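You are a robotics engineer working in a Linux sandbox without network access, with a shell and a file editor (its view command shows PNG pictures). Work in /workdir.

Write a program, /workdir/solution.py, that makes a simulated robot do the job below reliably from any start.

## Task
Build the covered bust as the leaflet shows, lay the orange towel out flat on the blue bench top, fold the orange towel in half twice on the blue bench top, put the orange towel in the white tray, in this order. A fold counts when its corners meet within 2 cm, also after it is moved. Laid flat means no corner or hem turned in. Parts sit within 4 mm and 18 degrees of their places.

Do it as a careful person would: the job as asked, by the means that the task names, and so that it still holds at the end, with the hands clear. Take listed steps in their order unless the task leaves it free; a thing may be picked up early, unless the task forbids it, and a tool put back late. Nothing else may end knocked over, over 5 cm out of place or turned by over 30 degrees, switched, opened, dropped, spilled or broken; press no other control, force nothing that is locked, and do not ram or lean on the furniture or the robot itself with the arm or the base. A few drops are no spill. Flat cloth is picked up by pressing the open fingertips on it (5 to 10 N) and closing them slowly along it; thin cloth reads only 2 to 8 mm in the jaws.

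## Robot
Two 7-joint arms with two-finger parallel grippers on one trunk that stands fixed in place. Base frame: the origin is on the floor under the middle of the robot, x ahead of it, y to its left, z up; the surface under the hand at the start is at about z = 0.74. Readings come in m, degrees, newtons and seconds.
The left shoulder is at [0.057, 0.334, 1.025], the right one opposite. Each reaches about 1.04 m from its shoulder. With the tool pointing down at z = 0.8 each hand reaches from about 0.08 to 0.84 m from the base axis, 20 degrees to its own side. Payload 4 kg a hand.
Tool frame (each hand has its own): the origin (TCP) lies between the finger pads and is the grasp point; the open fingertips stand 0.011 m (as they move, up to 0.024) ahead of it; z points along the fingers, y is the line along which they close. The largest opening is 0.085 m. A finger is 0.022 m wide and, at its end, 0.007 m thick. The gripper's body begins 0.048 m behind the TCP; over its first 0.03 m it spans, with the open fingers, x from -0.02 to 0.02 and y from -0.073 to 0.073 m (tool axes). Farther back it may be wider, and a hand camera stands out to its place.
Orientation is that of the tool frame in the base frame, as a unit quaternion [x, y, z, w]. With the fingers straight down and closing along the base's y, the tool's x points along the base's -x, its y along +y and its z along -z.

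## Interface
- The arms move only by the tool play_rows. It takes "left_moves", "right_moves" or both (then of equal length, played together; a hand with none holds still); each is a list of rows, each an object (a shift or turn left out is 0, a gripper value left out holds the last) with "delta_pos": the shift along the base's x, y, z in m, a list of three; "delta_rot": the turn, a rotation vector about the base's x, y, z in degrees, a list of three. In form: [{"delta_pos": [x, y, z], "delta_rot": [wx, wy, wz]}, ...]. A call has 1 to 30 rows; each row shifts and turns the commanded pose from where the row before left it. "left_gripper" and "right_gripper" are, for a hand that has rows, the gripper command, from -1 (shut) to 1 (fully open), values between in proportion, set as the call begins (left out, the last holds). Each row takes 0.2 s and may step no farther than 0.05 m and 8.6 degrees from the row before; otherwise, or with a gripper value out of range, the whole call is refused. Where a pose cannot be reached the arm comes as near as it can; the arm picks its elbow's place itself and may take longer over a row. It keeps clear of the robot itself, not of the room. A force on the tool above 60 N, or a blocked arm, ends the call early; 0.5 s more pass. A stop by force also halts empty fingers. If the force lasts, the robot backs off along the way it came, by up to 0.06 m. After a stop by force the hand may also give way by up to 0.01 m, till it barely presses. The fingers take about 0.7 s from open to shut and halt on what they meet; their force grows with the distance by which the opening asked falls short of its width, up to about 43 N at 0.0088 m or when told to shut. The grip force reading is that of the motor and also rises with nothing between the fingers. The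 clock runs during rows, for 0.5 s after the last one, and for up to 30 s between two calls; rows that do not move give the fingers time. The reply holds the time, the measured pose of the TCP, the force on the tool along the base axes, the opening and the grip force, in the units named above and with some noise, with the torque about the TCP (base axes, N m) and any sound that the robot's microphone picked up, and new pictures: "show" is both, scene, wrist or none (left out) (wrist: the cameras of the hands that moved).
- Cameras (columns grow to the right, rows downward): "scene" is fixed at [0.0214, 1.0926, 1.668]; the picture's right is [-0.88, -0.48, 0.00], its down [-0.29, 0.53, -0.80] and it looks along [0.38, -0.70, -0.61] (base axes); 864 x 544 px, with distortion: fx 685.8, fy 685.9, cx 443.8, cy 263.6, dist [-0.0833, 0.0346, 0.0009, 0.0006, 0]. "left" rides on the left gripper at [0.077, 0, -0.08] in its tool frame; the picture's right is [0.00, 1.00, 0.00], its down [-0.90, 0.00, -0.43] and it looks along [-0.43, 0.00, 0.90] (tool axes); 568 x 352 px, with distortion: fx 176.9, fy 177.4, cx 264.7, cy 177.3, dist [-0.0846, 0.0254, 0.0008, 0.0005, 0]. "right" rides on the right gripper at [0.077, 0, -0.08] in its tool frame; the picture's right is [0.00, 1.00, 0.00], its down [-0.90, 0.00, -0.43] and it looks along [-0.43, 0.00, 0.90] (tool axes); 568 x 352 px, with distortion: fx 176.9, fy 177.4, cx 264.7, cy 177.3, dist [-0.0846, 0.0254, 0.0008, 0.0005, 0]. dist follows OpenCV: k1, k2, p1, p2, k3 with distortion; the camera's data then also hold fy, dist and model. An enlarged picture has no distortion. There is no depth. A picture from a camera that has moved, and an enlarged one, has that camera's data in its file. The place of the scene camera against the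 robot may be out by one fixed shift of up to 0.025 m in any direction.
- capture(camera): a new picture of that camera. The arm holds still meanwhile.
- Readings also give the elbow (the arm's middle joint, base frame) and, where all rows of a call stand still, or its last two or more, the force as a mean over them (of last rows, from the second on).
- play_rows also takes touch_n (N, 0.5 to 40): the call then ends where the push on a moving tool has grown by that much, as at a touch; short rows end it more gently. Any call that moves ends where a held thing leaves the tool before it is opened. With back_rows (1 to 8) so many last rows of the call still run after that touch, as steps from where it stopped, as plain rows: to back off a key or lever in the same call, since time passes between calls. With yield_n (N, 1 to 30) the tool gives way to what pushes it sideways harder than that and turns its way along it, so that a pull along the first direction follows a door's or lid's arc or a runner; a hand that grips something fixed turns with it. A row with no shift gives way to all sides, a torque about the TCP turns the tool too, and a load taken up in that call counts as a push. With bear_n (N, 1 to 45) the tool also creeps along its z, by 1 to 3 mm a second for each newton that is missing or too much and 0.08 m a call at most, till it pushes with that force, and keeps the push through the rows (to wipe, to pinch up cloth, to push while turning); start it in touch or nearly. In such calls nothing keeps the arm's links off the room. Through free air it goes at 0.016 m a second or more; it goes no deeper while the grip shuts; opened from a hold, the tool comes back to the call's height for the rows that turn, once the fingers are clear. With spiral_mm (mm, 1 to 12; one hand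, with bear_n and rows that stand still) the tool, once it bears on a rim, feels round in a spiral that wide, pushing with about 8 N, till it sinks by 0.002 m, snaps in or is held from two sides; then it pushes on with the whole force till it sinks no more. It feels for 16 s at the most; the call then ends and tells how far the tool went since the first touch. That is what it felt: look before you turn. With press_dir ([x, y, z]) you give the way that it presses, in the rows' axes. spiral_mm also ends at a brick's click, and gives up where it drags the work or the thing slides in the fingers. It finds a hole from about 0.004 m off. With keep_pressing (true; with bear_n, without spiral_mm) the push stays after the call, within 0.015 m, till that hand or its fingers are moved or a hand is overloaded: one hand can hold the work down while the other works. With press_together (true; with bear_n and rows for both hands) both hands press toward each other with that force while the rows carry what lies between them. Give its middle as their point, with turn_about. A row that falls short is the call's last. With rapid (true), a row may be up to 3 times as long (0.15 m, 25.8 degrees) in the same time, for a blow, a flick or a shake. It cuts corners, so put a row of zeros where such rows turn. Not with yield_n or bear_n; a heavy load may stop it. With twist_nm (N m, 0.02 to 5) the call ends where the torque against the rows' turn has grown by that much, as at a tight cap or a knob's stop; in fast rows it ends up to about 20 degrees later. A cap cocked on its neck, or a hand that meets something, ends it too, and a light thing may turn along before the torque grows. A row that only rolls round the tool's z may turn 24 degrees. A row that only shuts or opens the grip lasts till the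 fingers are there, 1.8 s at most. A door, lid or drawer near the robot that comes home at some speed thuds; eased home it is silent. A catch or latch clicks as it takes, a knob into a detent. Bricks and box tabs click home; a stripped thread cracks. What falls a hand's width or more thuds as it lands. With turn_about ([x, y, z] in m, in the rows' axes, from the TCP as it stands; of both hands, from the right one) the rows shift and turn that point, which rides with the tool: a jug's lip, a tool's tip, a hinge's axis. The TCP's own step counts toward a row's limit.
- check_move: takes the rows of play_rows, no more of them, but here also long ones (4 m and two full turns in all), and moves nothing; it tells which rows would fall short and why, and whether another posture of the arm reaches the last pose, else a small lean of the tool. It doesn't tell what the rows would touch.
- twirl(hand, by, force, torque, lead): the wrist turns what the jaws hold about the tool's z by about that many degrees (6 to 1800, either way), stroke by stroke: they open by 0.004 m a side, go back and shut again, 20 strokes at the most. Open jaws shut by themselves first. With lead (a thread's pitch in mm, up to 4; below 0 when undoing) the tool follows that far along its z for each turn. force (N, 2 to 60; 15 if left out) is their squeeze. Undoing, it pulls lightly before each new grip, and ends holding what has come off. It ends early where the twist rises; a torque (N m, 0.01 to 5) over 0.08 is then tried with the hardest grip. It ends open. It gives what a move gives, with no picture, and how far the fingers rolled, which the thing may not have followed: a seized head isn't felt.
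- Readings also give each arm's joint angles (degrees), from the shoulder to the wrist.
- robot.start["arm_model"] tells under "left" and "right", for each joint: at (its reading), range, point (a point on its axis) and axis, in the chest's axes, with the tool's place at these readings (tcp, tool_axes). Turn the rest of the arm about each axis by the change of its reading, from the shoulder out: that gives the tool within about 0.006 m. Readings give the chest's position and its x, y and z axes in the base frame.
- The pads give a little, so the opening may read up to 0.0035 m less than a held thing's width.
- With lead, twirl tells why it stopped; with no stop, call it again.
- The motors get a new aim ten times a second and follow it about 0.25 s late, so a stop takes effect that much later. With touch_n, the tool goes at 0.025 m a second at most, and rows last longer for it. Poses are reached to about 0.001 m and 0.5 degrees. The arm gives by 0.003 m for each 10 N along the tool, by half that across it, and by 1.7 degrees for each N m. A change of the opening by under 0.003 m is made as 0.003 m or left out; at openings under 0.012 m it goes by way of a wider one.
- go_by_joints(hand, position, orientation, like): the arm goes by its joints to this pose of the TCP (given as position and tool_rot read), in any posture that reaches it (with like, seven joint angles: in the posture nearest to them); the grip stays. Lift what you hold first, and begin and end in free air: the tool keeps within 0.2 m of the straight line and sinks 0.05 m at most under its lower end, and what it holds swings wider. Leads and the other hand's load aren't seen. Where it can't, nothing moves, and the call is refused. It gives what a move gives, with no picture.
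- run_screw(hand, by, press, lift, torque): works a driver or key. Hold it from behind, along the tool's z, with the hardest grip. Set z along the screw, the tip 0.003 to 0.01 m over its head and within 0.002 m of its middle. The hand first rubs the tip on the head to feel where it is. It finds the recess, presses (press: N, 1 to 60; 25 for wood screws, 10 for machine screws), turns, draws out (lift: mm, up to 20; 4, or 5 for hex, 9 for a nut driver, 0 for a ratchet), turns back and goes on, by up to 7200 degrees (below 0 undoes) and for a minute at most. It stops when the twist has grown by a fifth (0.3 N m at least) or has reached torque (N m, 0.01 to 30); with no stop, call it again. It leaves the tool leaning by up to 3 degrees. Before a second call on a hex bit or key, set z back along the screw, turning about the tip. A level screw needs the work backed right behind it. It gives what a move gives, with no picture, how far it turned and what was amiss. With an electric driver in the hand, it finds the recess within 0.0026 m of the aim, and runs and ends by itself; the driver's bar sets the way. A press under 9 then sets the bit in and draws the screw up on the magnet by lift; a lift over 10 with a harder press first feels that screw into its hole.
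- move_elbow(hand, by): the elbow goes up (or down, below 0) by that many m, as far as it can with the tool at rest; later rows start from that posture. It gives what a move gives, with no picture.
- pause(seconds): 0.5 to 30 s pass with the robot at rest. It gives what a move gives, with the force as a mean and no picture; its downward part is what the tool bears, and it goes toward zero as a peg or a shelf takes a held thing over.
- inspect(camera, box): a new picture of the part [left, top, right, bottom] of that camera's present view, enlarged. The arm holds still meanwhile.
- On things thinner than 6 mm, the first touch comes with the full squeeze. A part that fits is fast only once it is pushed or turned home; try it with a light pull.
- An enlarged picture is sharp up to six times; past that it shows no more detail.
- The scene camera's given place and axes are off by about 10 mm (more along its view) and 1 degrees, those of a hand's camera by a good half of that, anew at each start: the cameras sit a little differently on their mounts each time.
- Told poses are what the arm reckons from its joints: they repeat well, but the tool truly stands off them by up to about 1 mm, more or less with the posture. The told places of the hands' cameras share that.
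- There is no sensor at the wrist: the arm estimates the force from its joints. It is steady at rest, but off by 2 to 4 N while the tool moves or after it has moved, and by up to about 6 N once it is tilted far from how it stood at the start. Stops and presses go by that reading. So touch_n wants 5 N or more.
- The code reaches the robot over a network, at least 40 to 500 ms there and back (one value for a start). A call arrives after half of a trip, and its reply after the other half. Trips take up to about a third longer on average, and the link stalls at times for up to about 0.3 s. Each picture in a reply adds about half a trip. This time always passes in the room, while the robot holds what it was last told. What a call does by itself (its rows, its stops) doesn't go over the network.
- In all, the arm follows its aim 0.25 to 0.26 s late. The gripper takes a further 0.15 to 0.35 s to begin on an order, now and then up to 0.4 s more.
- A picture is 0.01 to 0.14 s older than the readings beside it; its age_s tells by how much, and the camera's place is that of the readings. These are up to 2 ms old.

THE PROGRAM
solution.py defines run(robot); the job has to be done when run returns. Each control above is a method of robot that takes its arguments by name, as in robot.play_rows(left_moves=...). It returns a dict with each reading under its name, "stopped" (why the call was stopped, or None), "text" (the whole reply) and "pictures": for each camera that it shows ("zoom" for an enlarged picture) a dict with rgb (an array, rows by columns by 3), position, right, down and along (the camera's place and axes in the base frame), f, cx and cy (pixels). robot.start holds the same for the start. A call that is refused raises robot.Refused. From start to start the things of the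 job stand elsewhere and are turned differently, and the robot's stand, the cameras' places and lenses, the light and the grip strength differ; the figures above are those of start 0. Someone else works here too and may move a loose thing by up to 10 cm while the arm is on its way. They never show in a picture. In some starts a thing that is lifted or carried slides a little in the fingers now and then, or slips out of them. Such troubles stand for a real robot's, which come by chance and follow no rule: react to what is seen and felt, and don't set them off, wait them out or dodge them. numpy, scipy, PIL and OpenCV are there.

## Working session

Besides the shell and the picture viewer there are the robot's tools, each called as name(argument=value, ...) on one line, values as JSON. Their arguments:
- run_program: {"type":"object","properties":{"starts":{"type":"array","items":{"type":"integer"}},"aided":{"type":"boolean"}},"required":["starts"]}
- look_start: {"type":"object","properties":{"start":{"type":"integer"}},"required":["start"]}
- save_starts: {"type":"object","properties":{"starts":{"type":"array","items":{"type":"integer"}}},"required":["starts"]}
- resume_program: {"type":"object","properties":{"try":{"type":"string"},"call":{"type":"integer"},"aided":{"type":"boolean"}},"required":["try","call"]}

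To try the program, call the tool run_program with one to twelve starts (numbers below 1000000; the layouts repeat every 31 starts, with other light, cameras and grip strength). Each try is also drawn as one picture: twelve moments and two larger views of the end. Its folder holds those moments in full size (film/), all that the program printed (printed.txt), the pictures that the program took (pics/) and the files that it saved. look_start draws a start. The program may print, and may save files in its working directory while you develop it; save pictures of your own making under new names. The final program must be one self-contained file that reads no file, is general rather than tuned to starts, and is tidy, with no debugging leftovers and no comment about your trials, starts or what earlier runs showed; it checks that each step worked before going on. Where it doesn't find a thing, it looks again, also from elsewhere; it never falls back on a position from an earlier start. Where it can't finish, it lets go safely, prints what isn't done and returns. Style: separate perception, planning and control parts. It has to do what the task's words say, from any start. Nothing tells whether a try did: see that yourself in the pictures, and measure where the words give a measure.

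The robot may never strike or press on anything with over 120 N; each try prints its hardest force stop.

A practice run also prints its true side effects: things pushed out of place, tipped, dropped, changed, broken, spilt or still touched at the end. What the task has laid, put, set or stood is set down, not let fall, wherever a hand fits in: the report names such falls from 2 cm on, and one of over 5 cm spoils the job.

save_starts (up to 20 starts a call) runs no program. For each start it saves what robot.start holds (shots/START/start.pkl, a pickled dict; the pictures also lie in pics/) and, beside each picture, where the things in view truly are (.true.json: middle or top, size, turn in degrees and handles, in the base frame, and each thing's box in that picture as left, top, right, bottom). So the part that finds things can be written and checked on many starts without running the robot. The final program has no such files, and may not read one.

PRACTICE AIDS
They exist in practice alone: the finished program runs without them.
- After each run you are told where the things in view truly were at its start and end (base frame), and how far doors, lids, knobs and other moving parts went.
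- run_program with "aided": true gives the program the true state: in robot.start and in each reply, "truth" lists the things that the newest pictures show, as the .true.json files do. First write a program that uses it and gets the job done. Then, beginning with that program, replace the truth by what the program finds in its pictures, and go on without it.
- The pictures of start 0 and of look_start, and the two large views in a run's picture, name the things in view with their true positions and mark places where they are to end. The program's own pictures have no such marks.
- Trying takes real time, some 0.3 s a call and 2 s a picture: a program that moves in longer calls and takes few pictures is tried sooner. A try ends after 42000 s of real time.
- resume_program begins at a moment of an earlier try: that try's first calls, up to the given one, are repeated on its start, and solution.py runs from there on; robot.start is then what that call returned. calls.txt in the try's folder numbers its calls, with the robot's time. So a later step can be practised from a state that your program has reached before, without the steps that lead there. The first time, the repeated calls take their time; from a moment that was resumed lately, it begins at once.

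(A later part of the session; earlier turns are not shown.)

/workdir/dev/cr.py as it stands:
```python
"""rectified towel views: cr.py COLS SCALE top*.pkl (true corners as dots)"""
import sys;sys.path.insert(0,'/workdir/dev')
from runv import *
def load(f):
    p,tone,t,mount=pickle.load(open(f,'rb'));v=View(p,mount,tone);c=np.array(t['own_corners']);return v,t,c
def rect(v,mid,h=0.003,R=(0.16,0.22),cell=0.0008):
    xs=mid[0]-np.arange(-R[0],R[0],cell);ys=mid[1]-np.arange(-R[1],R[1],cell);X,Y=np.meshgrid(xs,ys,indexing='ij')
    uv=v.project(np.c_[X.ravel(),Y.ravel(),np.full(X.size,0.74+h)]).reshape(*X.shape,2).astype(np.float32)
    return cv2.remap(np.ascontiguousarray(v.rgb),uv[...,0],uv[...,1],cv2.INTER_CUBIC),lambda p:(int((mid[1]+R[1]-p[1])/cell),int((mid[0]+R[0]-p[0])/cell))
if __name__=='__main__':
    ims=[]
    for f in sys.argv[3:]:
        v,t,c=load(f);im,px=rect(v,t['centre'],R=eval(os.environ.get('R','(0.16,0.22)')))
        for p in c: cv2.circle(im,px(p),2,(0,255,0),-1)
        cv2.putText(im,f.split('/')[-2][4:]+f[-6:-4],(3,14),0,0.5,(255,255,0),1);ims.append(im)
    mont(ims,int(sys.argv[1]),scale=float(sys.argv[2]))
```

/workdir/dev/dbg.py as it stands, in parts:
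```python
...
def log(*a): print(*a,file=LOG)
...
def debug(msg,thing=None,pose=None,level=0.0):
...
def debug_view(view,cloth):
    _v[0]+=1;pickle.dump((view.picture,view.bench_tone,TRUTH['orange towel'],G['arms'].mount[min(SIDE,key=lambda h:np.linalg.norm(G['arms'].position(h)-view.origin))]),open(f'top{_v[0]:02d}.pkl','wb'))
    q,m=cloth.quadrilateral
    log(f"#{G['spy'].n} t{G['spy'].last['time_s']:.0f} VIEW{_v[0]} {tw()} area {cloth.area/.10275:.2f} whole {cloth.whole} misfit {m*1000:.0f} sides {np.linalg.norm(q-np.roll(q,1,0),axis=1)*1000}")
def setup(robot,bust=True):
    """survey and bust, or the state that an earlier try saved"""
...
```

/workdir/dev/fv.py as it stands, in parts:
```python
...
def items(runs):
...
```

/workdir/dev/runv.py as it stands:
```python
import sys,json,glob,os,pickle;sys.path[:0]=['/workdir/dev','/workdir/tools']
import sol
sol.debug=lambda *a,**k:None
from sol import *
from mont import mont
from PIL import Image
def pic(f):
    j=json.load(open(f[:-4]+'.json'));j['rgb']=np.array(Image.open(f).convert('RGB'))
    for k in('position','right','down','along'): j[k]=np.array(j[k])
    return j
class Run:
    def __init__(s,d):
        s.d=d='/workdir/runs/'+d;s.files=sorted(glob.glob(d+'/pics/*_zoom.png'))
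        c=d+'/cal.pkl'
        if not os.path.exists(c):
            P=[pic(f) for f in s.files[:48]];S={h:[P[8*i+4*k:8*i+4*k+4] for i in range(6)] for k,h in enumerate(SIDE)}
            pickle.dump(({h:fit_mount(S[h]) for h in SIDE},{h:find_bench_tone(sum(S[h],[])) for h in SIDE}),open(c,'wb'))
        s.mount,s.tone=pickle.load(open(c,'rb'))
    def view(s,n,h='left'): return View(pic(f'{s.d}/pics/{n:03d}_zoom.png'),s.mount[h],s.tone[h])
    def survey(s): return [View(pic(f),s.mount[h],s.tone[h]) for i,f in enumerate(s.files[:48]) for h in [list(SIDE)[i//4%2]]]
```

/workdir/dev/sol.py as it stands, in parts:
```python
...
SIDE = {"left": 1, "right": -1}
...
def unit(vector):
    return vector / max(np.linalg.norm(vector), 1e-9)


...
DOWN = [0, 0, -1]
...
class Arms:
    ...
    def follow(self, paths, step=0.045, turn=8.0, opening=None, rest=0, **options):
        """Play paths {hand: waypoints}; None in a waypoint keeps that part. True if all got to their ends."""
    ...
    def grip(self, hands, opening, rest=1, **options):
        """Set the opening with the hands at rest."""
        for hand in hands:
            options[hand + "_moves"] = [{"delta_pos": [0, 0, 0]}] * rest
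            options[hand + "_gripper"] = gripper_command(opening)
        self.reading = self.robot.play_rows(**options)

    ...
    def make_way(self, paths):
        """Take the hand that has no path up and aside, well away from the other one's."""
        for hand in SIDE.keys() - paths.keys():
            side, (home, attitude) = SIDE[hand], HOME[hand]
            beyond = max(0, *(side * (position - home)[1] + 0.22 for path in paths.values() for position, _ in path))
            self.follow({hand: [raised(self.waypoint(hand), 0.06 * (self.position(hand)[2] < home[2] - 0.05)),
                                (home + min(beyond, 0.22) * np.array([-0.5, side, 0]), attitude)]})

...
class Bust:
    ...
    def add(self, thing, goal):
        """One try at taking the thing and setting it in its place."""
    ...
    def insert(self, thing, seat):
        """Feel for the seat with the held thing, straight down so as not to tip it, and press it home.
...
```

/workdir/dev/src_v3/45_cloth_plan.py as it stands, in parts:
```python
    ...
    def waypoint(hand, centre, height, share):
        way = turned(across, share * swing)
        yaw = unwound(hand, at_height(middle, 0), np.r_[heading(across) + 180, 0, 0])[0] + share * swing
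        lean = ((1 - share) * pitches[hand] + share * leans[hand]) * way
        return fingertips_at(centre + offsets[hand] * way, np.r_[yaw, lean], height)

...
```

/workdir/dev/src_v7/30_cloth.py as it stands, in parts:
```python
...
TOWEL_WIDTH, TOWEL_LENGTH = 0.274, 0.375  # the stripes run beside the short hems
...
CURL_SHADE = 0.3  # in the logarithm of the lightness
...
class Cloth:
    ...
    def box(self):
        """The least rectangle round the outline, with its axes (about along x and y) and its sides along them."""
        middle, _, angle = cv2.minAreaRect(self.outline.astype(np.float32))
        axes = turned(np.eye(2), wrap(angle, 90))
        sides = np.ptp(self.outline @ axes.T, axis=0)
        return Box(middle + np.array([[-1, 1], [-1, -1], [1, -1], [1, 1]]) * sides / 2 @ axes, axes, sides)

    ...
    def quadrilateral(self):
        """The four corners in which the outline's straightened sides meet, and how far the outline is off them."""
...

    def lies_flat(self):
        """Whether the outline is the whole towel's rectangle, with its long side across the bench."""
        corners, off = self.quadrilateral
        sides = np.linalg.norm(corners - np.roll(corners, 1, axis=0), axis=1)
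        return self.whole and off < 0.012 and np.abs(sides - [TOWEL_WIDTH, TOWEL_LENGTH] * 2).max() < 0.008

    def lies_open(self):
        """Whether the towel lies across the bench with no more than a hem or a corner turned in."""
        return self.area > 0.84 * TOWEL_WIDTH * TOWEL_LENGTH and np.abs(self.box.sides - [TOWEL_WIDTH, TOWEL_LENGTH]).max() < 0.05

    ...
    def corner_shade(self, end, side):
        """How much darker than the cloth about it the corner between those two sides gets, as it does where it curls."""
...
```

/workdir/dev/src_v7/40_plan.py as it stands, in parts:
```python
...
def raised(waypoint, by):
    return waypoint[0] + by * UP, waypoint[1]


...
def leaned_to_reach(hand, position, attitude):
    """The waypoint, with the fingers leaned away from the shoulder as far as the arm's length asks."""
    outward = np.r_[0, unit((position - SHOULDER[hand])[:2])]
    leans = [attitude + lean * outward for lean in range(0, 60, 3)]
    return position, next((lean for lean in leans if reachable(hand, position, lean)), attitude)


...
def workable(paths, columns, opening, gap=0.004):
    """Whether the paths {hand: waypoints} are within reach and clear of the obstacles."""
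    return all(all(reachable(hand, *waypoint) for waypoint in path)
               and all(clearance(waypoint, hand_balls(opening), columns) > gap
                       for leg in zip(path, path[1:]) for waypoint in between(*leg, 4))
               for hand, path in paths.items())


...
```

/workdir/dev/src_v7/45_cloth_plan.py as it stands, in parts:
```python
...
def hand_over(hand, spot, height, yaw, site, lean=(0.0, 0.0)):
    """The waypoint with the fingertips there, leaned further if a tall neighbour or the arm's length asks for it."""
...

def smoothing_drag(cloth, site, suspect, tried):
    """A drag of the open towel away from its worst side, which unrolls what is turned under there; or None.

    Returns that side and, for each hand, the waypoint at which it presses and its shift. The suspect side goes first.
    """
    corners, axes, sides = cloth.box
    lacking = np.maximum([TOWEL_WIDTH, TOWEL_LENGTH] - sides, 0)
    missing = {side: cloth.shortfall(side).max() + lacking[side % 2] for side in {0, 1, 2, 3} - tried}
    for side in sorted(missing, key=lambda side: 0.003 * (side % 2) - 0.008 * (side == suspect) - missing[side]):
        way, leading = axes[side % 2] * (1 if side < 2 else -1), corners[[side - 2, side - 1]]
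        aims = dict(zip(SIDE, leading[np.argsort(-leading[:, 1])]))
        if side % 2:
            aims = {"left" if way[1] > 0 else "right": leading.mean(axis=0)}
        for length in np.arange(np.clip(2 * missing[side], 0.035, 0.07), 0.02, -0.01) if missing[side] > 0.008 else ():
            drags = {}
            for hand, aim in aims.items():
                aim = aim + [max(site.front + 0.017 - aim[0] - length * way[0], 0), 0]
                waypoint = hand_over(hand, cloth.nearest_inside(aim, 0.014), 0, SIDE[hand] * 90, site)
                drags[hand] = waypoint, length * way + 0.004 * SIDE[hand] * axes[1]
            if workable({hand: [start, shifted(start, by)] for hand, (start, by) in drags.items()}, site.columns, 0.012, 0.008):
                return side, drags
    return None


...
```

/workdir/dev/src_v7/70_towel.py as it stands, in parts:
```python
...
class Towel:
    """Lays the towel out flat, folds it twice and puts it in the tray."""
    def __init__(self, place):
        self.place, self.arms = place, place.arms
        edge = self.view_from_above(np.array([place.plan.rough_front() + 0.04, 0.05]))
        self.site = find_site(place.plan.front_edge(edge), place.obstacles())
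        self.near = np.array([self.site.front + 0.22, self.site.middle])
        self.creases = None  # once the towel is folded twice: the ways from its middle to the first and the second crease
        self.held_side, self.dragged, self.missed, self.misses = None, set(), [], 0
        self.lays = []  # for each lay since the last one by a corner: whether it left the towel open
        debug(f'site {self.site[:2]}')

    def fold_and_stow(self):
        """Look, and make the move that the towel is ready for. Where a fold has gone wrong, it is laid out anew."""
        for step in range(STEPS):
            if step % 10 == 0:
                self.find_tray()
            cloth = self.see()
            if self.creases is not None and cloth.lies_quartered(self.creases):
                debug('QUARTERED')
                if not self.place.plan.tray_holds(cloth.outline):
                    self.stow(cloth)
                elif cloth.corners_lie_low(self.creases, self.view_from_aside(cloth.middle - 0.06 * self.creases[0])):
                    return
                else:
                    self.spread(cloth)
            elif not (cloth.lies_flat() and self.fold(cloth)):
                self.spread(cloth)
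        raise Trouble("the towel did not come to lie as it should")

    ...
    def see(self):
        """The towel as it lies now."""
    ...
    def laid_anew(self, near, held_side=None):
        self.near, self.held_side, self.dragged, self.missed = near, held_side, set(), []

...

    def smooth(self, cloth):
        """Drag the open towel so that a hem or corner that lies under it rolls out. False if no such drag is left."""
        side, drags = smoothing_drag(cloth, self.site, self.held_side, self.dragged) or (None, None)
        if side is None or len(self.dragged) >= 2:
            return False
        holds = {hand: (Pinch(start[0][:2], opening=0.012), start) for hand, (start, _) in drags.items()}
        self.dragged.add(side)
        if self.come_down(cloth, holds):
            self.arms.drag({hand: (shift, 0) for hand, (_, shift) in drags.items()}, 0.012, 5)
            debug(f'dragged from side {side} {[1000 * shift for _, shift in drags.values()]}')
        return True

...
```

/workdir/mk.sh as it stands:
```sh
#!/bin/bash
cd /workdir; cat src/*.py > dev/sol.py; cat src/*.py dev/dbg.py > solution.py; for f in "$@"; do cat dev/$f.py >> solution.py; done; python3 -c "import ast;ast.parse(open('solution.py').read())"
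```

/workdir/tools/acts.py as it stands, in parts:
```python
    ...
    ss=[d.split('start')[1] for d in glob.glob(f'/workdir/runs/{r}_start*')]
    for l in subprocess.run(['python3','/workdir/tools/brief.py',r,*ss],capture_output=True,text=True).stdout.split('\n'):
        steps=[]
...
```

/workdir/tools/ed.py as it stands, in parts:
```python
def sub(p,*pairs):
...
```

```bash
cd /workdir && grep -n "HOLDS\b" -B3 -A14 src/40_plan.py | sed -n 1,40p; grep -n "def seat_pose" -A12 src/*.py | cut -d- -f3-; grep -n "def nose_heading" -A32 src/20_things.py | cut -d- -f2-; cat tools/probes.py; python3 - <<'E'
import glob,re
# probes per insertion in unaided run from calls.txt timing is not available; aided logs
for r in('106','108','114','117'):
  for d in sorted(glob.glob(f'/workdir/runs/{r}_start*')):
    n=0;o=[]
    for l in open(d+'/log.txt'):
        if ' probe ' in l: n+=1;last=re.search(r'probe \[(.*?)\]',l)[1]
        if 'released' in l: o.append(f"{l.split('released ')[1].split()[0]}:{n}"+(f"({' '.join(last.split())})" if n>2 else ''));n=0
    if any('(' in x for x in o): print(d[14:],*o)
E
```

```text
143-# point: of the tool, in the thing's frame; seat: where the thing's origin ends, along the stand's nose and up;
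144-# peg: the height of the peg or step that it goes over
145-Hold = namedtuple("Hold", "point width opening turns seat peg")
146:HOLDS = {
147-    PLINTH: Hold([0, 0, 0.026], 0.046, 0.066, range(0, 360, 90), (STAND_PEG, 0.020), 0.014),
148-    NECK: Hold([0.0062, 0, 0.034], 0.0372, 0.058, (0, 180), (STAND_PEG, 0.042), 0.020),
149-    HEAD: Hold([0.005, 0, 0.030], 0.040, 0.060, (0, 180), (STAND_PEG + 0.0137, 0.090), 0.016),
150-    COVER: Hold([0, 0, 0.174], 0.027, 0.060, range(0, 360, 15), (0, 0.014), 0.006),
151-}
152-# point: of the tool, from the bench under the thing's middle; flaw: how far it is from a flat and central hold
153-Grasp = namedtuple("Grasp", "point attitude width flaw")
154-
155-
156-def seat_pose(thing, stand):
157:    along, level = HOLDS[thing].seat
158-    return np.r_[stand[:2] + along * direction(stand[2]), stand[2]], level
159-
160-
161-def hand_at(hand, point, grasp, pose, level=0.0):
162-    """The waypoint of a hand that holds a thing at that pose; its point and grasp (an attitude) are in the thing's frame."""
163-    position = placed(point, pose, level)
164-    return position, unwound(hand, position, np.r_[grasp[0] + pose[2], turned(grasp[1:], pose[2])])
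165-
166-
167-def hand_on(hand, thing, grasp, pose, level=0.0):
168:    return hand_at(hand, HOLDS[thing].point, grasp, pose, level)
169-
170-
171-def choose_grasp(hand, thing, pose, goal, level, rise, columns):
172-    """The grasp with which the hand is best clear and within reach where it takes the thing and where it sets it.
173-
174-    Returns the grasp, the goal with the yaw that suits it, and the gap that is left.
175-    """
176:    balls, best = hand_balls(HOLDS[thing].opening), (-np.inf, None, None, -1.0)
177-    goal_yaws = {360: [0], 90: [0, 90, 180, 270], 0: range(0, 360, 30)}[thing.period]
178:    for turn, pitch, roll in product(HOLDS[thing].turns, (0, 12, -12, 24, -24), (0, 6, -6) if thing.period else (0,)):
179-        grasp = np.r_[turn, turned([pitch, roll], turn)]
180-        taking = hand_on(hand, thing, grasp, pose)
181-        if not reachable(hand, taking[0] + 0.03 * UP, taking[1]):
182-            continue
src/40_plan.py:156:def seat_pose(thing, stand):
    along, level = HOLDS[thing].seat
    return np.r_[stand[:2] + along * direction(stand[2]), stand[2]], level


def hand_at(hand, point, grasp, pose, level=0.0):
    """The waypoint of a hand that holds a thing at that pose; its point and grasp (an attitude) are in the thing's frame."""
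    position = placed(point, pose, level)
    return position, unwound(hand, position, np.r_[grasp[0] + pose[2], turned(grasp[1:], pose[2])])


def hand_on(hand, thing, grasp, pose, level=0.0):
    return hand_at(hand, HOLDS[thing].point, grasp, pose, level)
194:def nose_heading(view, stand):
    """The heading of the stand's lettering, which runs from near its middle toward the nose; None if hidden."""
    parts = cv2.dilate(view.shows("stone", 11) | view.shows("wood", 11), disc(9))
    spots = view.on_level(np.argwhere((view.tone[..., 2] > 0.55) & (parts == 0))[:, ::-1], STAND.height) - stand[:2]
    spots = spots[np.abs(np.linalg.norm(spots, axis=1) - 0.036) < 0.02]
    if len(spots) < 30:
        return None
    spots = spots[np.linalg.norm(spots - np.median(spots, axis=0), axis=1) < 0.026]
    spread, axes = np.linalg.eigh(np.cov(spots.T))
    if not (spread[0] < 0.004 ** 2 and spread[1] > 0.008 ** 2):
        return None
    return heading(axes[:, 1] * np.sign(axes[:, 1] @ spots.mean(axis=0)))


def find_peg(view, near, height):
    """The middle of the brass peg's top that stands about there and so high, or None."""
    pixels = np.argwhere(view.shows("brass", 3))[:, ::-1]
    spots = view.on_level(pixels, height)
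    close = np.linalg.norm(spots - near[:2], axis=1) < 0.009
    if close.sum() < 20:
        return None
    light = view.tone[pixels[close, 1], pixels[close, 0], 2]
    return spots[close][light > np.percentile(light, 90) - 0.35].mean(axis=0)


def peg_up(view, part, pose):
    """Whether the part's peg, if it has one, shows on top of it."""
    if part is HEAD:
        return True
    tip = placed(part.solid.balls[-7::2, :3].mean(axis=0), pose)
    return find_peg(view, tip, tip[2] - BENCH_Z) is not None


import re,glob,sys
out=[]
for f in sorted(sum([glob.glob(f'/workdir/runs/{p}_start*/log.txt') for p in sys.argv[1:]],[])):
    seq=[];g=''
    for l in open(f):
        if ' grasp ' in l: g=l.split('grasp')[1].split('gap')[0].strip();seq=[]
        if ' probe ' in l or ' pressed ' in l:
            v=[float(x) for x in re.findall(r'\[([^\]]*)\]',l.split('|')[0])[-1].split()];seq.append(('P' if 'probe' in l else '')+(f'{v[2]:.1f}'+(f'({v[0]:.0f},{v[1]:.0f})' if abs(v[0])+abs(v[1])>2 else '')))
        if ' released ' in l and 'cover' not in l:
            out.append((l.split()[3],f.split('/')[-2].replace('_start',':'),'T'+l.split('tilt')[1].split()[0] if 'tilt' in l else '',re.sub(r'[ .]+',' ',g),' '.join(seq[-9:]),'w'+l.split('| w')[1].split()[0]))
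for o in sorted(out):
    if o[0] in('neck',) or len(o[4].split())>3: print(*o[:5])
106_start1 plinth:1 neck:1 head:1 cover:12(2.7 2.6)
106_start2 plinth:5(-1.9 -1.1) neck:1 head:1 cover:1
106_start7 plinth:1 neck:1 head:1 cover:9(0. 0.)
108_start34 plinth:1 neck:1 head:1 cover:4(0. 0.)
108_start43 plinth:1 neck:4(-1.9 1.1) head:5(-1.9 -1.1) cover:1
108_start58 plinth:1 neck:1 head:1 cover:36(1.9 3.3)
108_start60 plinth:3(-0.1 -2.2) neck:8(-2. -3.3) head:4(-1.9 1.1) cover:1
114_start63 plinth:1 neck:1 head:1 cover:5(2.1 0.5)
114_start70 plinth:4(-1.9 1.1) neck:1 head:4(-1.9 1.1) cover:1
114_start73 plinth:3(0. 2.2) neck:1 head:1 cover:1
117_start77 plinth:1 neck:2 head:1 cover:3(2.1 0.5)
117_start78 plinth:5(-1.9 -1.1) neck:2 head:1 cover:1
117_start85 plinth:1 neck:3(-0. -2.2) head:1 cover:1
```

```bash
cd /workdir && for d in 106_start1 106_start7 108_start58; do echo $d; awk '/released head/{f=1} f{print} /released cover/{exit}' runs/$d/log.txt | grep -v "NEAR\|seated\|peg None" | sed 's/| w/w/; s/j7.*//' | cut -c1-120 | head -24; done; grep -n "COVER = \|STAND = \|HEAD = " -A3 src/20_things.py | cut -c1-200; grep -n "STAND_PEG =" src/*.py
```

```text
106_start1
#123 t174 released head true-est [0.3 1.2] z -0 yaw 0.1 tilt 0 w 59.8 F [0.3, 2.1, -1.3] 
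#125 t176 sight stand true-est [0.2 1.6] z 0 yaw 90.0 tilt 0 w 85.3 F [0.0, 1.2, 0.7] 
#125 t176 nose None w 85.3 F [0.0, 1.2, 0.7] 
#127 t179 sight cover true-est [0.3 1.6] z 0 yaw 0.0 tilt 0 w 85.3 F [-0.6, -0.1, -0.6] 
#127 t179 grasp [15.  11.6  3.1] gap 0.104 w 85.3 F [-0.6, -0.1, -0.6] 
#130 t188 bare cover 0.00 w 59.8 F [0.3, 0.9, -0.7] 
#133 t193 gripped w 27.5 F [1.4, 2.6, -0.6] 
#134 t197 carried True w 27.5 F [-0.4, 1.5, -2.4] 
#135 t197 bare stand 0.02 w 27.5 F [-0.4, 1.5, -2.4] 
  STOP 208.0 stopped in row 17 (left hand): the force on the tool changed by as much as was asked
#138 t208 probe [0. 0.] [0.7 0.1 7.9] w 27.5 F [0.1, 1.6, -0.8] 
  STOP 212.0 stopped in row 8 (left hand): the force on the tool changed by as much as was asked
#141 t212 probe [-2.1 -0.5] [-2.2 -0.7 10.3] w 27.5 F [0.3, 3.1, -2.4] 
  STOP 216.2 stopped in row 10 (left hand): the force on the tool changed by as much as was asked
#144 t216 probe [2.1 0.5] [2.6 1.4 7.4] w 27.5 F [-0.4, 2.3, -3.1] 
  STOP 219.9 stopped in row 7 (left hand): the force on the tool changed by as much as was asked
#147 t220 probe [-0.6 -2.1] [-0.7 -2.2 10.8] w 27.5 F [-0.4, 2.0, -1.2] 
  STOP 223.9 stopped in row 8 (left hand): the force on the tool changed by as much as was asked
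#150 t224 probe [-1.5  1.6] [-0.8  1.1  7.9] w 27.5 F [0.3, 1.7, -2.1] 
  STOP 228.1 stopped in row 9 (left hand): the force on the tool changed by as much as was asked
#153 t228 probe [ 1.5 -1.6] [ 2.1 -1.3  7.8] w 27.5 F [-0.3, 2.3, -2.9] 
  STOP 232.4 stopped in row 9 (left hand): the force on the tool changed by as much as was asked
#156 t232 probe [0.6 2.1] [1.7 2.5 7.1] w 27.5 F [-0.1, 1.9, -2.3] 
  STOP 236.2 stopped in row 7 (left hand): the force on the tool changed by as much as was asked
106_start7
#115 t204 released head true-est [0.9 1.1] z -0 yaw -1.1 tilt 0 w 59.9 F [-0.3, -1.3, -1.6] 
#117 t206 sight stand true-est [0.6 2.8] z 0 yaw 90.0 tilt 0 w 85.1 F [-0.1, -0.2, 0.3] 
#117 t206 nose None w 85.1 F [-0.1, -0.2, 0.3] 
#119 t209 sight cover true-est [0.9 2.1] z 0 yaw 0.0 tilt 0 w 85.1 F [0.1, -0.5, 0.0] 
#119 t209 grasp [45.  0.  0.] gap 0.136 w 85.1 F [0.1, -0.5, 0.0] 
#121 t213 bare cover 0.55 w 59.9 F [-0.9, -0.6, 0.5] 
#121 t213 gone w 59.9 F [-0.9, -0.6, 0.5] 
#123 t216 sight stand true-est [1.  2.5] z 0 yaw 90.0 tilt 0 w 85.1 F [-1.4, 1.0, -1.1] 
#123 t216 nose None w 85.1 F [-1.4, 1.0, -1.1] 
#125 t220 sight cover None w 85.1 F [-0.2, 0.1, -0.1] 
#127 t222 sight cover None w 85.1 F [0.0, 0.1, -0.3] 
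#158 t254 surveyed cover true-est [-2.   4.3] z 0 yaw 0.0 tilt 0 w 85.1 F [-0.1, -1.5, -0.7] 
#160 t258 sight cover true-est [0.6 1.6] z 0 yaw 0.0 tilt 0 w 85.1 F [-1.1, -0.4, 1.0] 
#160 t258 grasp [60.  0.  0.] gap 0.136 w 85.1 F [-1.1, -0.4, 1.0] 
#162 t262 bare cover 0.00 w 59.9 F [-1.0, -0.8, 0.8] 
#165 t268 gripped w 27.5 F [-0.8, 0.4, 2.1] 
#166 t274 carried True w 27.5 F [-1.8, 0.3, -3.2] 
#167 t274 bare stand 0.09 w 27.5 F [-1.8, 0.3, -3.2] 
  STOP 285.6 stopped in row 17 (left hand): the force on the tool changed by as much as was asked
#170 t286 probe [0. 0.] [-0.6  0.1  4.5] w 27.5 F [0.0, 0.2, -0.3] 
  STOP 290.4 stopped in row 8 (left hand): the force on the tool changed by as much as was asked
#173 t290 probe [-1.1 -1.9] [-0.9 -0.8  4.7] w 27.5 F [0.5, -0.2, -0.5] 
  STOP 295.2 stopped in row 8 (left hand): the force on the tool changed by as much as was asked
#176 t295 probe [1.1 1.9] [1.3 2.  4.8] w 27.5 F [-1.1, -0.7, -1.4] 
108_start58
#114 t214 released head true-est [ 0.3 -1.2] z -0 yaw 0.9 tilt 0 w 60.4 F [0.3, 1.4, -1.5] 
#116 t217 sight stand true-est [-1.2  0.3] z 0 yaw 90.0 tilt 0 w 85.3 F [-0.1, -0.6, -1.5] 
#116 t217 nose None w 85.3 F [-0.1, -0.6, -1.5] 
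#118 t220 sight cover true-est [-0.7 -0.6] z 0 yaw 0.0 tilt 0 w 85.3 F [0.3, -0.2, 0.7] 
#118 t220 grasp [30.  0.  0.] gap 0.124 w 85.3 F [0.3, -0.2, 0.7] 
#120 t225 bare cover 0.00 w 60.0 F [0.4, 0.7, 0.2] 
#123 t232 gripped w 27.6 F [1.5, 0.4, 0.2] 
#124 t237 carried True w 27.6 F [0.0, 1.1, -2.5] 
#125 t237 bare stand 0.02 w 27.6 F [0.0, 1.1, -2.5] 
  STOP 249.4 stopped in row 17 (left hand): the force on the tool changed by as much as was asked
#128 t249 probe [0. 0.] [0.  0.2 4.5] w 27.6 F [0.1, 1.6, -1.8] 
  STOP 254.5 stopped in row 8 (left hand): the force on the tool changed by as much as was asked
#131 t254 probe [-1.9 -1.1] [-2.1  0.1  4.6] w 27.6 F [0.1, -0.9, -0.9] 
  STOP 259.1 stopped in row 6 (left hand): the force on the tool changed by as much as was asked
#134 t259 probe [1.9 1.1] [1.4 1.9 8.1] w 27.2 F [0.1, 1.2, 0.7] 
  STOP 263.8 stopped in row 7 (left hand): the force on the tool changed by as much as was asked
#137 t264 probe [-0.  -2.2] [-0.3 -1.6 10.3] w 26.8 F [0.9, -0.6, -1.4] 
  STOP 268.9 stopped in row 8 (left hand): the force on the tool changed by as much as was asked
#140 t269 probe [0. 0.] [-0.2 -0.2 10.1] w 26.8 F [1.3, 1.3, -0.9] 
  STOP 273.9 stopped in row 8 (left hand): the force on the tool changed by as much as was asked
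#143 t274 probe [0. 0.] [ 0.3 -0.4 10.1] w 26.8 F [0.0, 0.5, -1.3] 
  STOP 279.1 stopped in row 9 (left hand): the force on the tool changed by as much as was asked
#146 t279 probe [0. 0.] [-0.3  0.1 10.2] w 26.8 F [0.5, 1.1, -2.1] 
  STOP 284.0 stopped in row 7 (left hand): the force on the tool changed by as much as was asked
71:STAND = Thing("stand", "black", "clear", Hulls(rings((0.0668, 0), (0.0668, 0.013))), 0.020, 0, 0.003)
72:COVER = Thing("cover", "tint", "bench", Hulls(rings((0.059, 0), (0.0625, 0.148))), 0.15, 0, 0.003)
73-PLINTH = Thing("plinth", "wood", "clear", Hulls(block(0.023, 0, 0.022), block(0.003, 0.022, 0.042)), 0.022, 90, 0.0015)
74-NECK = Thing("neck", "stone", "clear", Hulls(
75-    np.vstack([mirrored(0, [(24.7, 0), (20.1, 9.3), (14.3, 17.8), (-6.2, 17.7), (-17.8, 12.6), (-18.7, 0)]),
--
79:HEAD = Thing("head", "stone", "clear", Balls([
80-    [0.6, -2.5, 17.1, 16.4], [8.6, 0.5, 12.8, 18.6], [44.1, 0.1, 11.1, 10.3], [-2.9, -12.0, 39.3, 7.8],
81-    [-3.8, 11.2, 47.2, 6.7], [30.4, 0.1, 12.3, 12.0], [-4.9, -11.2, 53.4, 5.1], [-2.4, 11.5, 36.0, 8.0],
82-    [-0.4, 2.9, 14.9, 15.7], [-5.7, 11.3, 59.0, 4.1], [14.4, -0.6, 18.3, 16.1], [-2.1, -11.3, 31.9, 8.4],
src/40_plan.py:141:STAND_PEG = -0.0218
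```

```bash
cd /workdir && python3 - <<'E'
import pickle,numpy as np
I=lambda x:np.round(1000*np.array(x)).astype(int)
out=pickle.load(open('/workdir/dev/fl.pkl','rb'))
for n,f,off,se,g,e,z,sh,story,op in out:
    xy=np.sqrt(np.maximum(e**2-(z-0.001)**2,0))
    if f and ((xy>0.009)&(z<0.005)).any(): print(n,'se',I(se),'gap',I(g),'xy',I(xy),'z',I(z),'sh',np.round(100*sh).astype(int),op,story)
E
R='(0.17,0.22)' python3 dev/cr.py 2 1.0 runs/114_start70/top04.pkl runs/117_start76/top08.pkl runs/108_start44/top15.pkl runs/117_start81/top05.pkl
```

```text
106:13:13 se 7 gap [2 7 1 2] xy [6 9 7 9] z [ 9  1  7 14] sh [16  4  5  9] 0.99 F1 PAIRS 27 PAIRS 23
106:2:9 se 3 gap [ 3  5  3 12] xy [ 0 11  1 12] z [ 1 15  1  4] sh [20 38  7 31] 0.98 
106:24:16 se 3 gap [9 3 5 1] xy [10  2 14  4] z [ 1  1 21 14] sh [15  7 26  9] 1.0 
108:44:14 se 4 gap [11  4  2  1] xy [10  1  8  3] z [ 1  1 16 13] sh [15 12 11 13] 1.0 
108:44:15 se 5 gap [11  3  2  1] xy [10  1  8  1] z [ 1  1 13  8] sh [17 10  7  8] 1.0 
108:44:20 se 3 gap [12  4  4  1] xy [11  4 13  7] z [ 1  1 23 11] sh [18 44 24  5] 1.0 
108:58:8 se 5 gap [ 2 11  2  3] xy [ 1 10  4  1] z [1 4 3 1] sh [10 51 77 14] 1.0 
114:66:20 se 7 gap [10  4  8  1] xy [11  4 19  3] z [ 1  1 14 11] sh [ 8  4 40 12] 0.98 F1  
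114:70:4 se 6 gap [4 7 9 5] xy [ 3  5 27 21] z [1 1 1 1] sh [10  6  7  9] 0.98 F1   H
117:76:8 se 6 gap [4 3 5 6] xy [ 4  5  5 18] z [3 9 1 1] sh [11 12 19  7] 0.99 F1 PAIRS 40 PAIRS 35
117:81:5 se 4 gap [6 3 6 5] xy [11  4  7  2] z [1 1 1 1] sh [17  5  9 18] 0.99 F1 PAIRS 10 SPREAD 16 H
117:82:20 se 4 gap [11  5  3  2] xy [10  2  7  2] z [ 1  1 19  8] sh [14  6  8  4] 0.98 F1  
117:84:37 se 5 gap [5 6 5 7] xy [ 3  6 12 13] z [ 1  6 18  2] sh [ 8 36 17 21] 0.98 F1 PAIRS 17 SPREAD 30 H
117:85:4 se 6 gap [3 8 9 2] xy [ 3  7 11 13] z [ 1  1  1 23] sh [ 9  8 14 19] 0.97 F1 PAIRS 21 PAIRS 21
```

View /workdir/view/a.png

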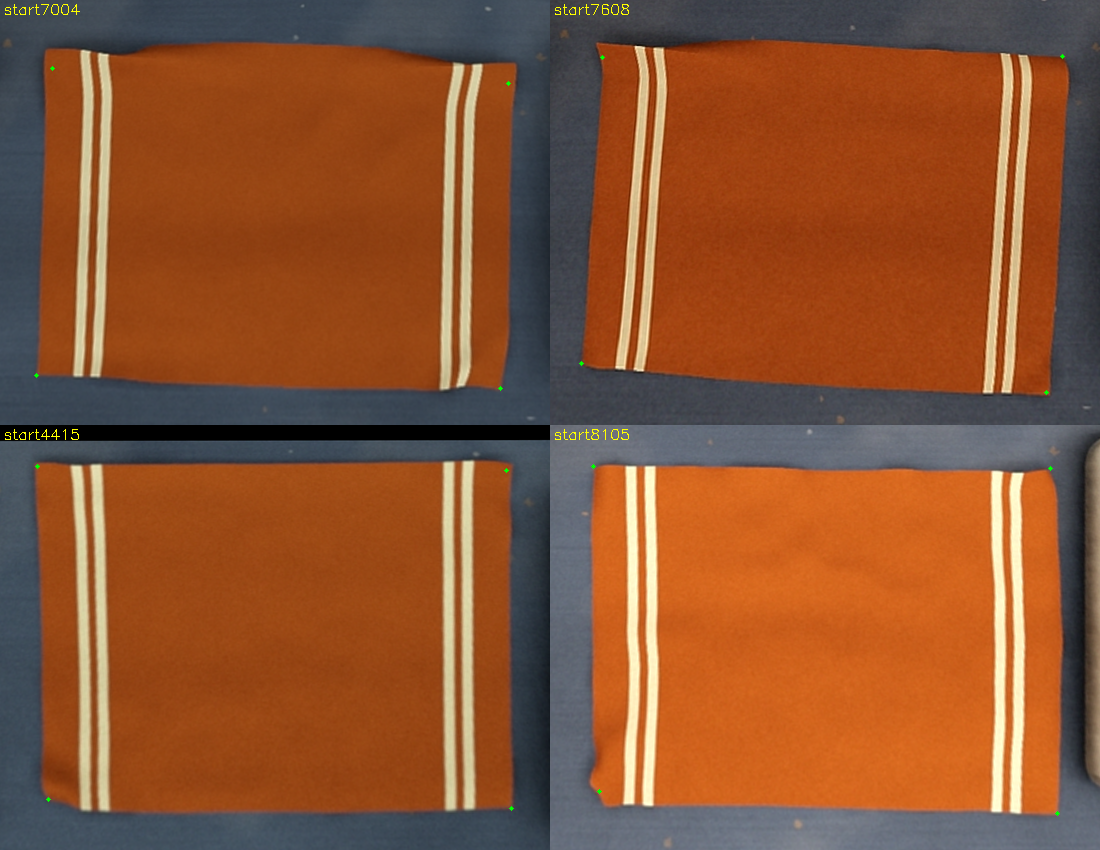

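```bash
cd /workdir && grep -n "^def workable" -A8 src/40_plan.py && cat > /tmp/e.py <<'E'
import sys;sys.path.insert(0,'/workdir/tools')
from ed import sub
sub('src/30_cloth.py',
(('    def lies_flat(self):','    def lies_open(self):'),
'''    def has_full_size(self):
        """Whether the outline is about the whole towel's rectangle, with its long side across the bench."""
        corners, off = self.quadrilateral
        sides = np.linalg.norm(corners - np.roll(corners, 1, axis=0), axis=1)
        return self.whole and off < 0.016 and np.abs(sides - [TOWEL_WIDTH, TOWEL_LENGTH] * 2).max() < 0.008

    def lies_flat(self):
        """Whether its hems also run straight into the corners, and the corner by which it is to be turned does not curl."""
        ahead, left = self.box.axes
        return self.has_full_size() and self.quadrilateral[1] < 0.01 and self.corner_shade(-ahead, left) < CURL_SHADE

'''))
sub('src/45_cloth_plan.py',
('''def smoothing_drag(''','''def corner_strokes(cloth, site):
    """For the near and the far corners of the open towel, paths on which the shut fingertips sweep out over them."""
    corners, (ahead, left) = cloth.quadrilateral[0], cloth.box.axes
    for way, ends in ((-1, corners[[0, 1]]), (1, corners[[3, 2]])):
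        paths = {}
        for (hand, side), corner in zip(SIDE.items(), ends):
            outward = unit(way * ahead + side * left)
            path = [hand_over(hand, corner - inset * outward, height, side * (90 + way * 45), site)
                    for inset, height in ((0.05, 0.12), (0.05, 0.02), (0.05, 0.0035), (0.009, 0.003))]
            if workable({hand: path}, site.columns, 0):
                paths[hand] = path
        if paths:
            yield paths


def smoothing_drag('''))
sub('src/70_towel.py',
('self.held_side, self.dragged, self.missed, self.misses = None, set(), [], 0','self.held_side, self.dragged, self.stroked, self.missed, self.misses = None, set(), False, [], 0'),
('self.near, self.held_side, self.dragged, self.missed = near, held_side, set(), []','self.near, self.held_side, self.dragged, self.stroked, self.missed = near, held_side, set(), False, []'),
('''            elif not (cloth.lies_flat() and''','''            elif cloth.has_full_size() and not self.stroked:
                self.stroke_corners(cloth)
            elif not (cloth.lies_flat() and'''),
('''    def smooth(self, cloth):''','''    def stroke_corners(self, cloth):
        """Stroke the open towel's corners outward and press them, since a curled one would be tucked in by the folds."""
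        arms, self.stroked = self.arms, True
        for paths in corner_strokes(cloth, self.site):
            arms.make_way(paths)
            if (arms.follow({hand: path[:2] for hand, path in paths.items()}, step=0.03, opening=0)
                    and arms.follow({hand: path[2:] for hand, path in paths.items()}, step=0.006)):
                arms.grip(paths, 0, rest=4, bear_n=8, press_dir=DOWN)
            debug(f'stroked {list(paths)}')
            arms.follow({hand: [leaned_to_reach(hand, *raised(arms.waypoint(hand), by)) for by in (0.02, 0.12)] for hand in paths}, step=0.02)

    def smooth(self, cloth):'''),
('''        self.dragged.add(side)
''','''        self.dragged.add(side)
        self.stroked = False
'''))
E
python3 /tmp/e.py
cat > dev/d2.py <<'E'

STEPS=int(open('/workdir/dev/steps.txt').read())
def run(robot):
    global STATE
    STATE=open('/workdir/dev/state.txt').read().strip()
    S,A,P=setup(robot);T=Towel(P)
    try: T.fold_and_stow();log('DONE')
    except Trouble as e: log(e)
    T.see()
E
python3 - <<'E'
import sys;sys.path.insert(0,'/workdir/tools')
from ed import sub
sub('dev/dbg.py',("""sides {np.linalg.norm(q-np.roll(q,1,0),axis=1)*1000}")""","""sides {np.linalg.norm(q-np.roll(q,1,0),axis=1)*1000}"+(f" shade {[int(100*min(cloth.corner_shade(x*cloth.box.axes[0],y*cloth.box.axes[1]),9)) for x,y in((-1,1),(-1,-1),(1,-1),(1,1))]}" if cloth.area>0.09 else ''))"""))
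E
echo 2 > dev/steps.txt; ./mk.sh d2; grep -h "VIEW4 " runs/114_start70/log.txt | cut -c1-100; grep -h "VIEW8 " runs/117_start76/log.txt | cut -c1-100;  grep -h "VIEW4 " runs/114_start72/log.txt | cut -c1-100; grep -h "VIEW6 " runs/114_start62/log.txt | cut -c1-100; grep -n "def pinch_waypoints" -B1 -A3 src/45_cloth_plan.py | head -0; grep -n "def tool_rotation" -A6 src/*.py | cut -c1-180
```

```text
104:def workable(paths, columns, opening, gap=0.004):
105-    """Whether the paths {hand: waypoints} are within reach and clear of the obstacles."""
106-    return all(all(reachable(hand, *waypoint) for waypoint in path)
107-               and all(clearance(waypoint, hand_balls(opening), columns) > gap
108-                       for leg in zip(path, path[1:]) for waypoint in between(*leg, 4))
109-               for hand, path in paths.items())
110-
111-
112-def viewpoint(target, attitude, distance, lean=0.0):
#202 t346 VIEW4 [[485, 171, 1], [730, 158, 1], [718, -207, 1], [474, -200, 1]] open 0.98 top 17 area
#264 t471 VIEW8 [[732, -305, 1], [463, -292, 9], [486, 80, 3], [731, 63, 1]] open 0.99 top 18 area 0
#202 t362 VIEW4 [[409, -220, 1], [683, -206, 1], [673, 167, 1], [410, 144, 23]] open 0.99 top 23 are
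#241 t412 VIEW6 [[427, -209, 1], [702, -215, 9], [712, 161, 4], [451, 153, 29]] open 0.99 top 29 are
src/00_head.py:59:def tool_rotation(attitude):
src/00_head.py-60-    """Attitude is (yaw, lean to x, lean to y); all zero has the fingers down, closing along y."""
src/00_head.py-61-    yaw, lean_x, lean_y = attitude
src/00_head.py-62-    return (Rotation.from_rotvec([lean_y, -lean_x, 0], degrees=True)
src/00_head.py-63-            * Rotation.from_euler("z", yaw, degrees=True) * Rotation.from_quat([0, 1, 0, 0]))
src/00_head.py-64-
src/00_head.py-65-
```

resume_program(try="117_start74", call=216, aided=true)

```text
start 74: the program ran to its end; ended at 504 s after 62 calls; force stops 0; side effects: none; picture: runs/133_start74/film.png
truly, at the start (base frame, m): walnut plinth middle [0.419, 0.492, 0.761], turned -64.0 degrees; grey bust neck middle [0.528, 0.168, 0.772], turned 89.0 degrees; grey bust head middle [0.481, 0.315, 0.773], turned -29.0 degrees; clear dust cover middle [0.592, 0.48, 0.825], turned -163.0 degrees; orange towel middle [0.557, -0.023, 0.758], its own corners [[0.512, 0.022, 0.741], [0.629, 0.066, 0.753], [0.609, -0.052, 0.789], [0.476, -0.15, 0.741]], 32% lying open; blue bench top top [0.67, 0.0, 0.74], turned -90.0 degrees; white tray top [0.51, -0.37, 0.744], turned -90.0 degrees; bust stand middle [0.615, 0.29, 0.757], turned -90.0 degrees
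truly, at the end (base frame, m): walnut plinth middle [0.614, 0.268, 0.781], turned -91.0 degrees; grey bust neck middle [0.614, 0.273, 0.814], turned -90.0 degrees; grey bust head middle [0.614, 0.298, 0.863], turned -92.0 degrees; clear dust cover middle [0.614, 0.288, 0.839], turned -165.0 degrees; orange towel middle [0.383, -0.074, 0.745], its own corners [[0.335, -0.175, 0.742], [0.34, -0.164, 0.741], [0.339, -0.177, 0.746], [0.334, -0.167, 0.744]], 26% lying open; blue bench top top [0.67, 0.0, 0.74], turned -90.0 degrees; white tray top [0.51, -0.37, 0.744], turned -90.0 degrees; bust stand middle [0.615, 0.29, 0.757], turned -90.0 degrees
```

```bash
cd /workdir; cut -c1-260 runs/133_start74/log.txt | sed 's/| w.*//'; echo 114_start70 > dev/state.txt
```

```text
state /workdir/runs/117_start74/state.pkl
#6 t374 site (np.float64(0.308), np.float64(-0.02999999999999975)) 
#8 t378 tray [ 510. -370.    0.] [0.51, -0.37, 0.755] 
#10 t382 VIEW1 [[379, -223, 1], [637, -200, 23], [641, 155, 11], [381, 143, 23]] open 0.99 top 23 area 0.98 whole True misfit 7 sides [274.1 374.7 268.  367.4] shade [29, 7, 33, 11]
#13 t391 stroked ['left', 'right'] 
#17 t401 stroked ['left', 'right'] 
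#20 t406 VIEW2 [[394, -232, 1], [660, -210, 20], [641, 159, 7], [378, 135, 21]] open 1.0 top 21 area 1.00 whole True misfit 4 sides [271.9 373.6 274.7 372.3] shade [27, 10, 16, 8]
#20 t406 FOLD 1 
#31 t436 pinched [('left', array([93.1,  0. ,  0. ]), 2.7), ('right', array([-86.9,   0. ,   0. ]), 2.0)] 
#42 t454 VIEW3 [[334, -163, 1], [339, -152, 1], [294, 219, -15], [283, 204, 13]] open 0.49 top 26 PAIRS 34 area 0.48 whole True misfit 10 sides [137.1 383.8 129.3 363. ]
#42 t454 HALVED overhang 30 [ 284.  209.  334. -160.] 
#46 t469 under [-0.2 -0.3 -0.1] 
#50 t474 by faces 2.4 
#51 t474 FOLD 2 
#54 t485 flipped [[335, -175, 1], [340, -163, 0], [341, -179, 13], [334, -164, 15]] open 0.25 top 32 SPREAD 21 
#56 t490 left off [[335, -175, 1], [340, -163, 0], [341, -180, 13], [334, -164, 15]] open 0.26 top 21 SPREAD 21 
the towel did not come to lie as it should
#62 t504 VIEW4 [[335, -175, 2], [340, -164, 1], [339, -177, 6], [334, -167, 4]] open 0.26 top 21 SPREAD 14 area 0.25 whole True misfit 5 sides [145.8 189.8 127.8 181. ]
```

resume_program(try="114_start70", call=202, aided=true)

```text
start 70: the program ran to its end; ended at 400 s after 28 calls; force stops 0; side effects: none; picture: runs/134_start70/film.png
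truly, at the start (base frame, m): walnut plinth middle [0.509, 0.326, 0.761], turned 104.0 degrees; grey bust neck middle [0.6, 0.34, 0.772], turned -108.0 degrees; grey bust head middle [0.464, 0.158, 0.773], turned 123.0 degrees; clear dust cover middle [0.707, 0.463, 0.825], turned 5.0 degrees; orange towel middle [0.634, -0.067, 0.76], its own corners [[0.614, -0.021, 0.741], [0.73, -0.023, 0.762], [0.661, -0.086, 0.776], [0.519, -0.152, 0.741]], 29% lying open; blue bench top top [0.77, 0.0, 0.74], turned -90.0 degrees; white tray top [0.61, -0.37, 0.744], turned -90.0 degrees; bust stand middle [0.715, 0.29, 0.757], turned -90.0 degrees
truly, at the end (base frame, m): walnut plinth middle [0.716, 0.267, 0.781], turned 179.0 degrees; grey bust neck middle [0.716, 0.272, 0.814], turned -94.0 degrees; grey bust head middle [0.718, 0.298, 0.863], turned -92.0 degrees; clear dust cover middle [0.715, 0.29, 0.839], turned 4.0 degrees; orange towel middle [0.602, -0.048, 0.741], its own corners [[0.474, 0.148, 0.741], [0.747, 0.13, 0.741], [0.732, -0.24, 0.741], [0.457, -0.228, 0.741]], 100% lying open; blue bench top top [0.77, 0.0, 0.74], turned -90.0 degrees; white tray top [0.61, -0.37, 0.744], turned -90.0 degrees
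```

```bash
cd /workdir; cut -c1-260 runs/134_start70/log.txt | sed 's/| w.*//'
```

```text
state /workdir/runs/114_start70/state.pkl
#6 t352 site (np.float64(0.41250000000000003), np.float64(-0.02999999999999975)) 
#8 t356 tray [ 610. -370.    0.] [0.61, -0.37, 0.755] 
#10 t358 VIEW1 [[485, 171, 1], [730, 158, 1], [718, -207, 1], [474, -200, 1]] open 0.98 top 17 area 0.98 whole True misfit 11 sides [269.3 374.2 270.1 372.1] shade [10, 9, 9, 13]
#13 t368 stroked ['left', 'right'] 
#17 t378 stroked ['left', 'right'] 
#20 t384 VIEW2 [[512, 153, 1], [755, 138, 1], [744, -227, 1], [500, -219, 2]] open 0.98 top 17 area 0.97 whole True misfit 12 sides [269.8 373.7 262.9 375.4] shade [5, 8, 9, 17]
#26 t396 dragged from side 2 [array([-34.8,   5.3]), array([-35.1,  -2.7])] 
the towel did not come to lie as it should
#28 t400 VIEW3 [[474, 148, 1], [747, 130, 1], [732, -240, 1], [457, -228, 1]] open 1.0 top 8 area 1.01 whole True misfit 5 sides [273.8 375.8 276.  376.1] shade [10, 6, 30, 27]
```

```bash
cd /workdir && python3 - <<'E'
import sys;sys.path.insert(0,'/workdir/tools')
from ed import sub
sub('src/45_cloth_plan.py',("((0.05, 0.12), (0.05, 0.02), (0.05, 0.0035), (0.009, 0.003))","((0.045, 0.12), (0.045, 0.02), (0.026, 0.011), (0.009, 0.003))"))
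E
./mk.sh d2; echo 117_start74 > dev/state.txt; echo 1 > dev/steps.txt
```

```text
(no output)
```

resume_program(try="117_start74", call=216, aided=true)

```text
start 74: the program ran to its end; ended at 405 s after 20 calls; force stops 0; side effects: none; picture: runs/135_start74/film.png
truly, at the start (base frame, m): walnut plinth middle [0.419, 0.492, 0.761], turned -64.0 degrees; grey bust neck middle [0.528, 0.168, 0.772], turned 89.0 degrees; grey bust head middle [0.481, 0.315, 0.773], turned -29.0 degrees; clear dust cover middle [0.592, 0.48, 0.825], turned -163.0 degrees; orange towel middle [0.557, -0.023, 0.758], its own corners [[0.512, 0.022, 0.741], [0.629, 0.066, 0.753], [0.609, -0.052, 0.789], [0.476, -0.15, 0.741]], 32% lying open; blue bench top top [0.67, 0.0, 0.74], turned -90.0 degrees; white tray top [0.51, -0.37, 0.744], turned -90.0 degrees; bust stand middle [0.615, 0.29, 0.757], turned -90.0 degrees
truly, at the end (base frame, m): walnut plinth middle [0.614, 0.268, 0.781], turned -91.0 degrees; grey bust neck middle [0.614, 0.273, 0.814], turned -90.0 degrees; grey bust head middle [0.614, 0.298, 0.863], turned -92.0 degrees; clear dust cover middle [0.614, 0.288, 0.839], turned -165.0 degrees; orange towel middle [0.512, -0.033, 0.741], its own corners [[0.381, -0.225, 0.741], [0.653, -0.21, 0.757], [0.643, 0.156, 0.748], [0.379, 0.145, 0.76]], 100% lying open; blue bench top top [0.67, 0.0, 0.74], turned -90.0 degrees; white tray top [0.51, -0.37, 0.744], turned -90.0 degrees; bust stand middle [0.615, 0.29, 0.757], turned -90.0 degrees
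```

```bash
cd /workdir; cut -c1-260 runs/135_start74/log.txt | sed 's/| w.*//' | grep VIEW; echo 117_start80 > dev/state.txt; echo 2 > dev/steps.txt
```

```text
#10 t381 VIEW1 [[379, -223, 1], [637, -200, 23], [641, 155, 11], [381, 143, 23]] open 0.99 top 23 area 0.98 whole True misfit 7 sides [272.3 374.9 270.9 367.4] shade [28, 9, 31, 11]
#20 t405 VIEW2 [[381, -225, 1], [653, -210, 17], [643, 156, 8], [379, 145, 20]] open 1.0 top 20 area 0.99 whole True misfit 5 sides [271.7 375.7 273.7 368.1] shade [21, 9, 11, 6]
```

resume_program(try="117_start80", call=227, aided=true)

```text
start 80: the program ran to its end; ended at 526 s after 62 calls; force stops 0; side effects: none; picture: runs/136_start80/film.png
truly, at the start (base frame, m): walnut plinth middle [0.601, 0.162, 0.761], turned 174.0 degrees; grey bust neck middle [0.639, 0.076, 0.772], turned -17.0 degrees; grey bust head middle [0.49, 0.196, 0.773], turned -108.0 degrees; clear dust cover middle [0.689, 0.457, 0.825], turned -153.0 degrees; orange towel middle [0.735, -0.092, 0.759], its own corners [[0.711, -0.057, 0.741], [0.793, -0.006, 0.769], [0.769, -0.093, 0.766], [0.64, -0.213, 0.741]], 31% lying open; blue bench top top [0.77, -0.05, 0.74], turned -90.0 degrees; white tray top [0.61, -0.42, 0.744], turned -90.0 degrees; white tray middle [0.61, -0.42, 0.755], turned -90.0 degrees
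truly, at the end (base frame, m): walnut plinth middle [0.715, 0.218, 0.781], turned 180.0 degrees; grey bust neck middle [0.714, 0.224, 0.814], turned -90.0 degrees; grey bust head middle [0.714, 0.25, 0.863], turned -91.0 degrees; clear dust cover middle [0.716, 0.24, 0.839], turned -154.0 degrees; orange towel middle [0.481, -0.07, 0.744], its own corners [[0.429, -0.169, 0.743], [0.432, -0.166, 0.741], [0.433, -0.168, 0.755], [0.427, -0.162, 0.744]], 26% lying open; blue bench top top [0.77, -0.05, 0.74], turned -90.0 degrees; white tray top [0.61, -0.42, 0.744], turned -90.0 degrees
```

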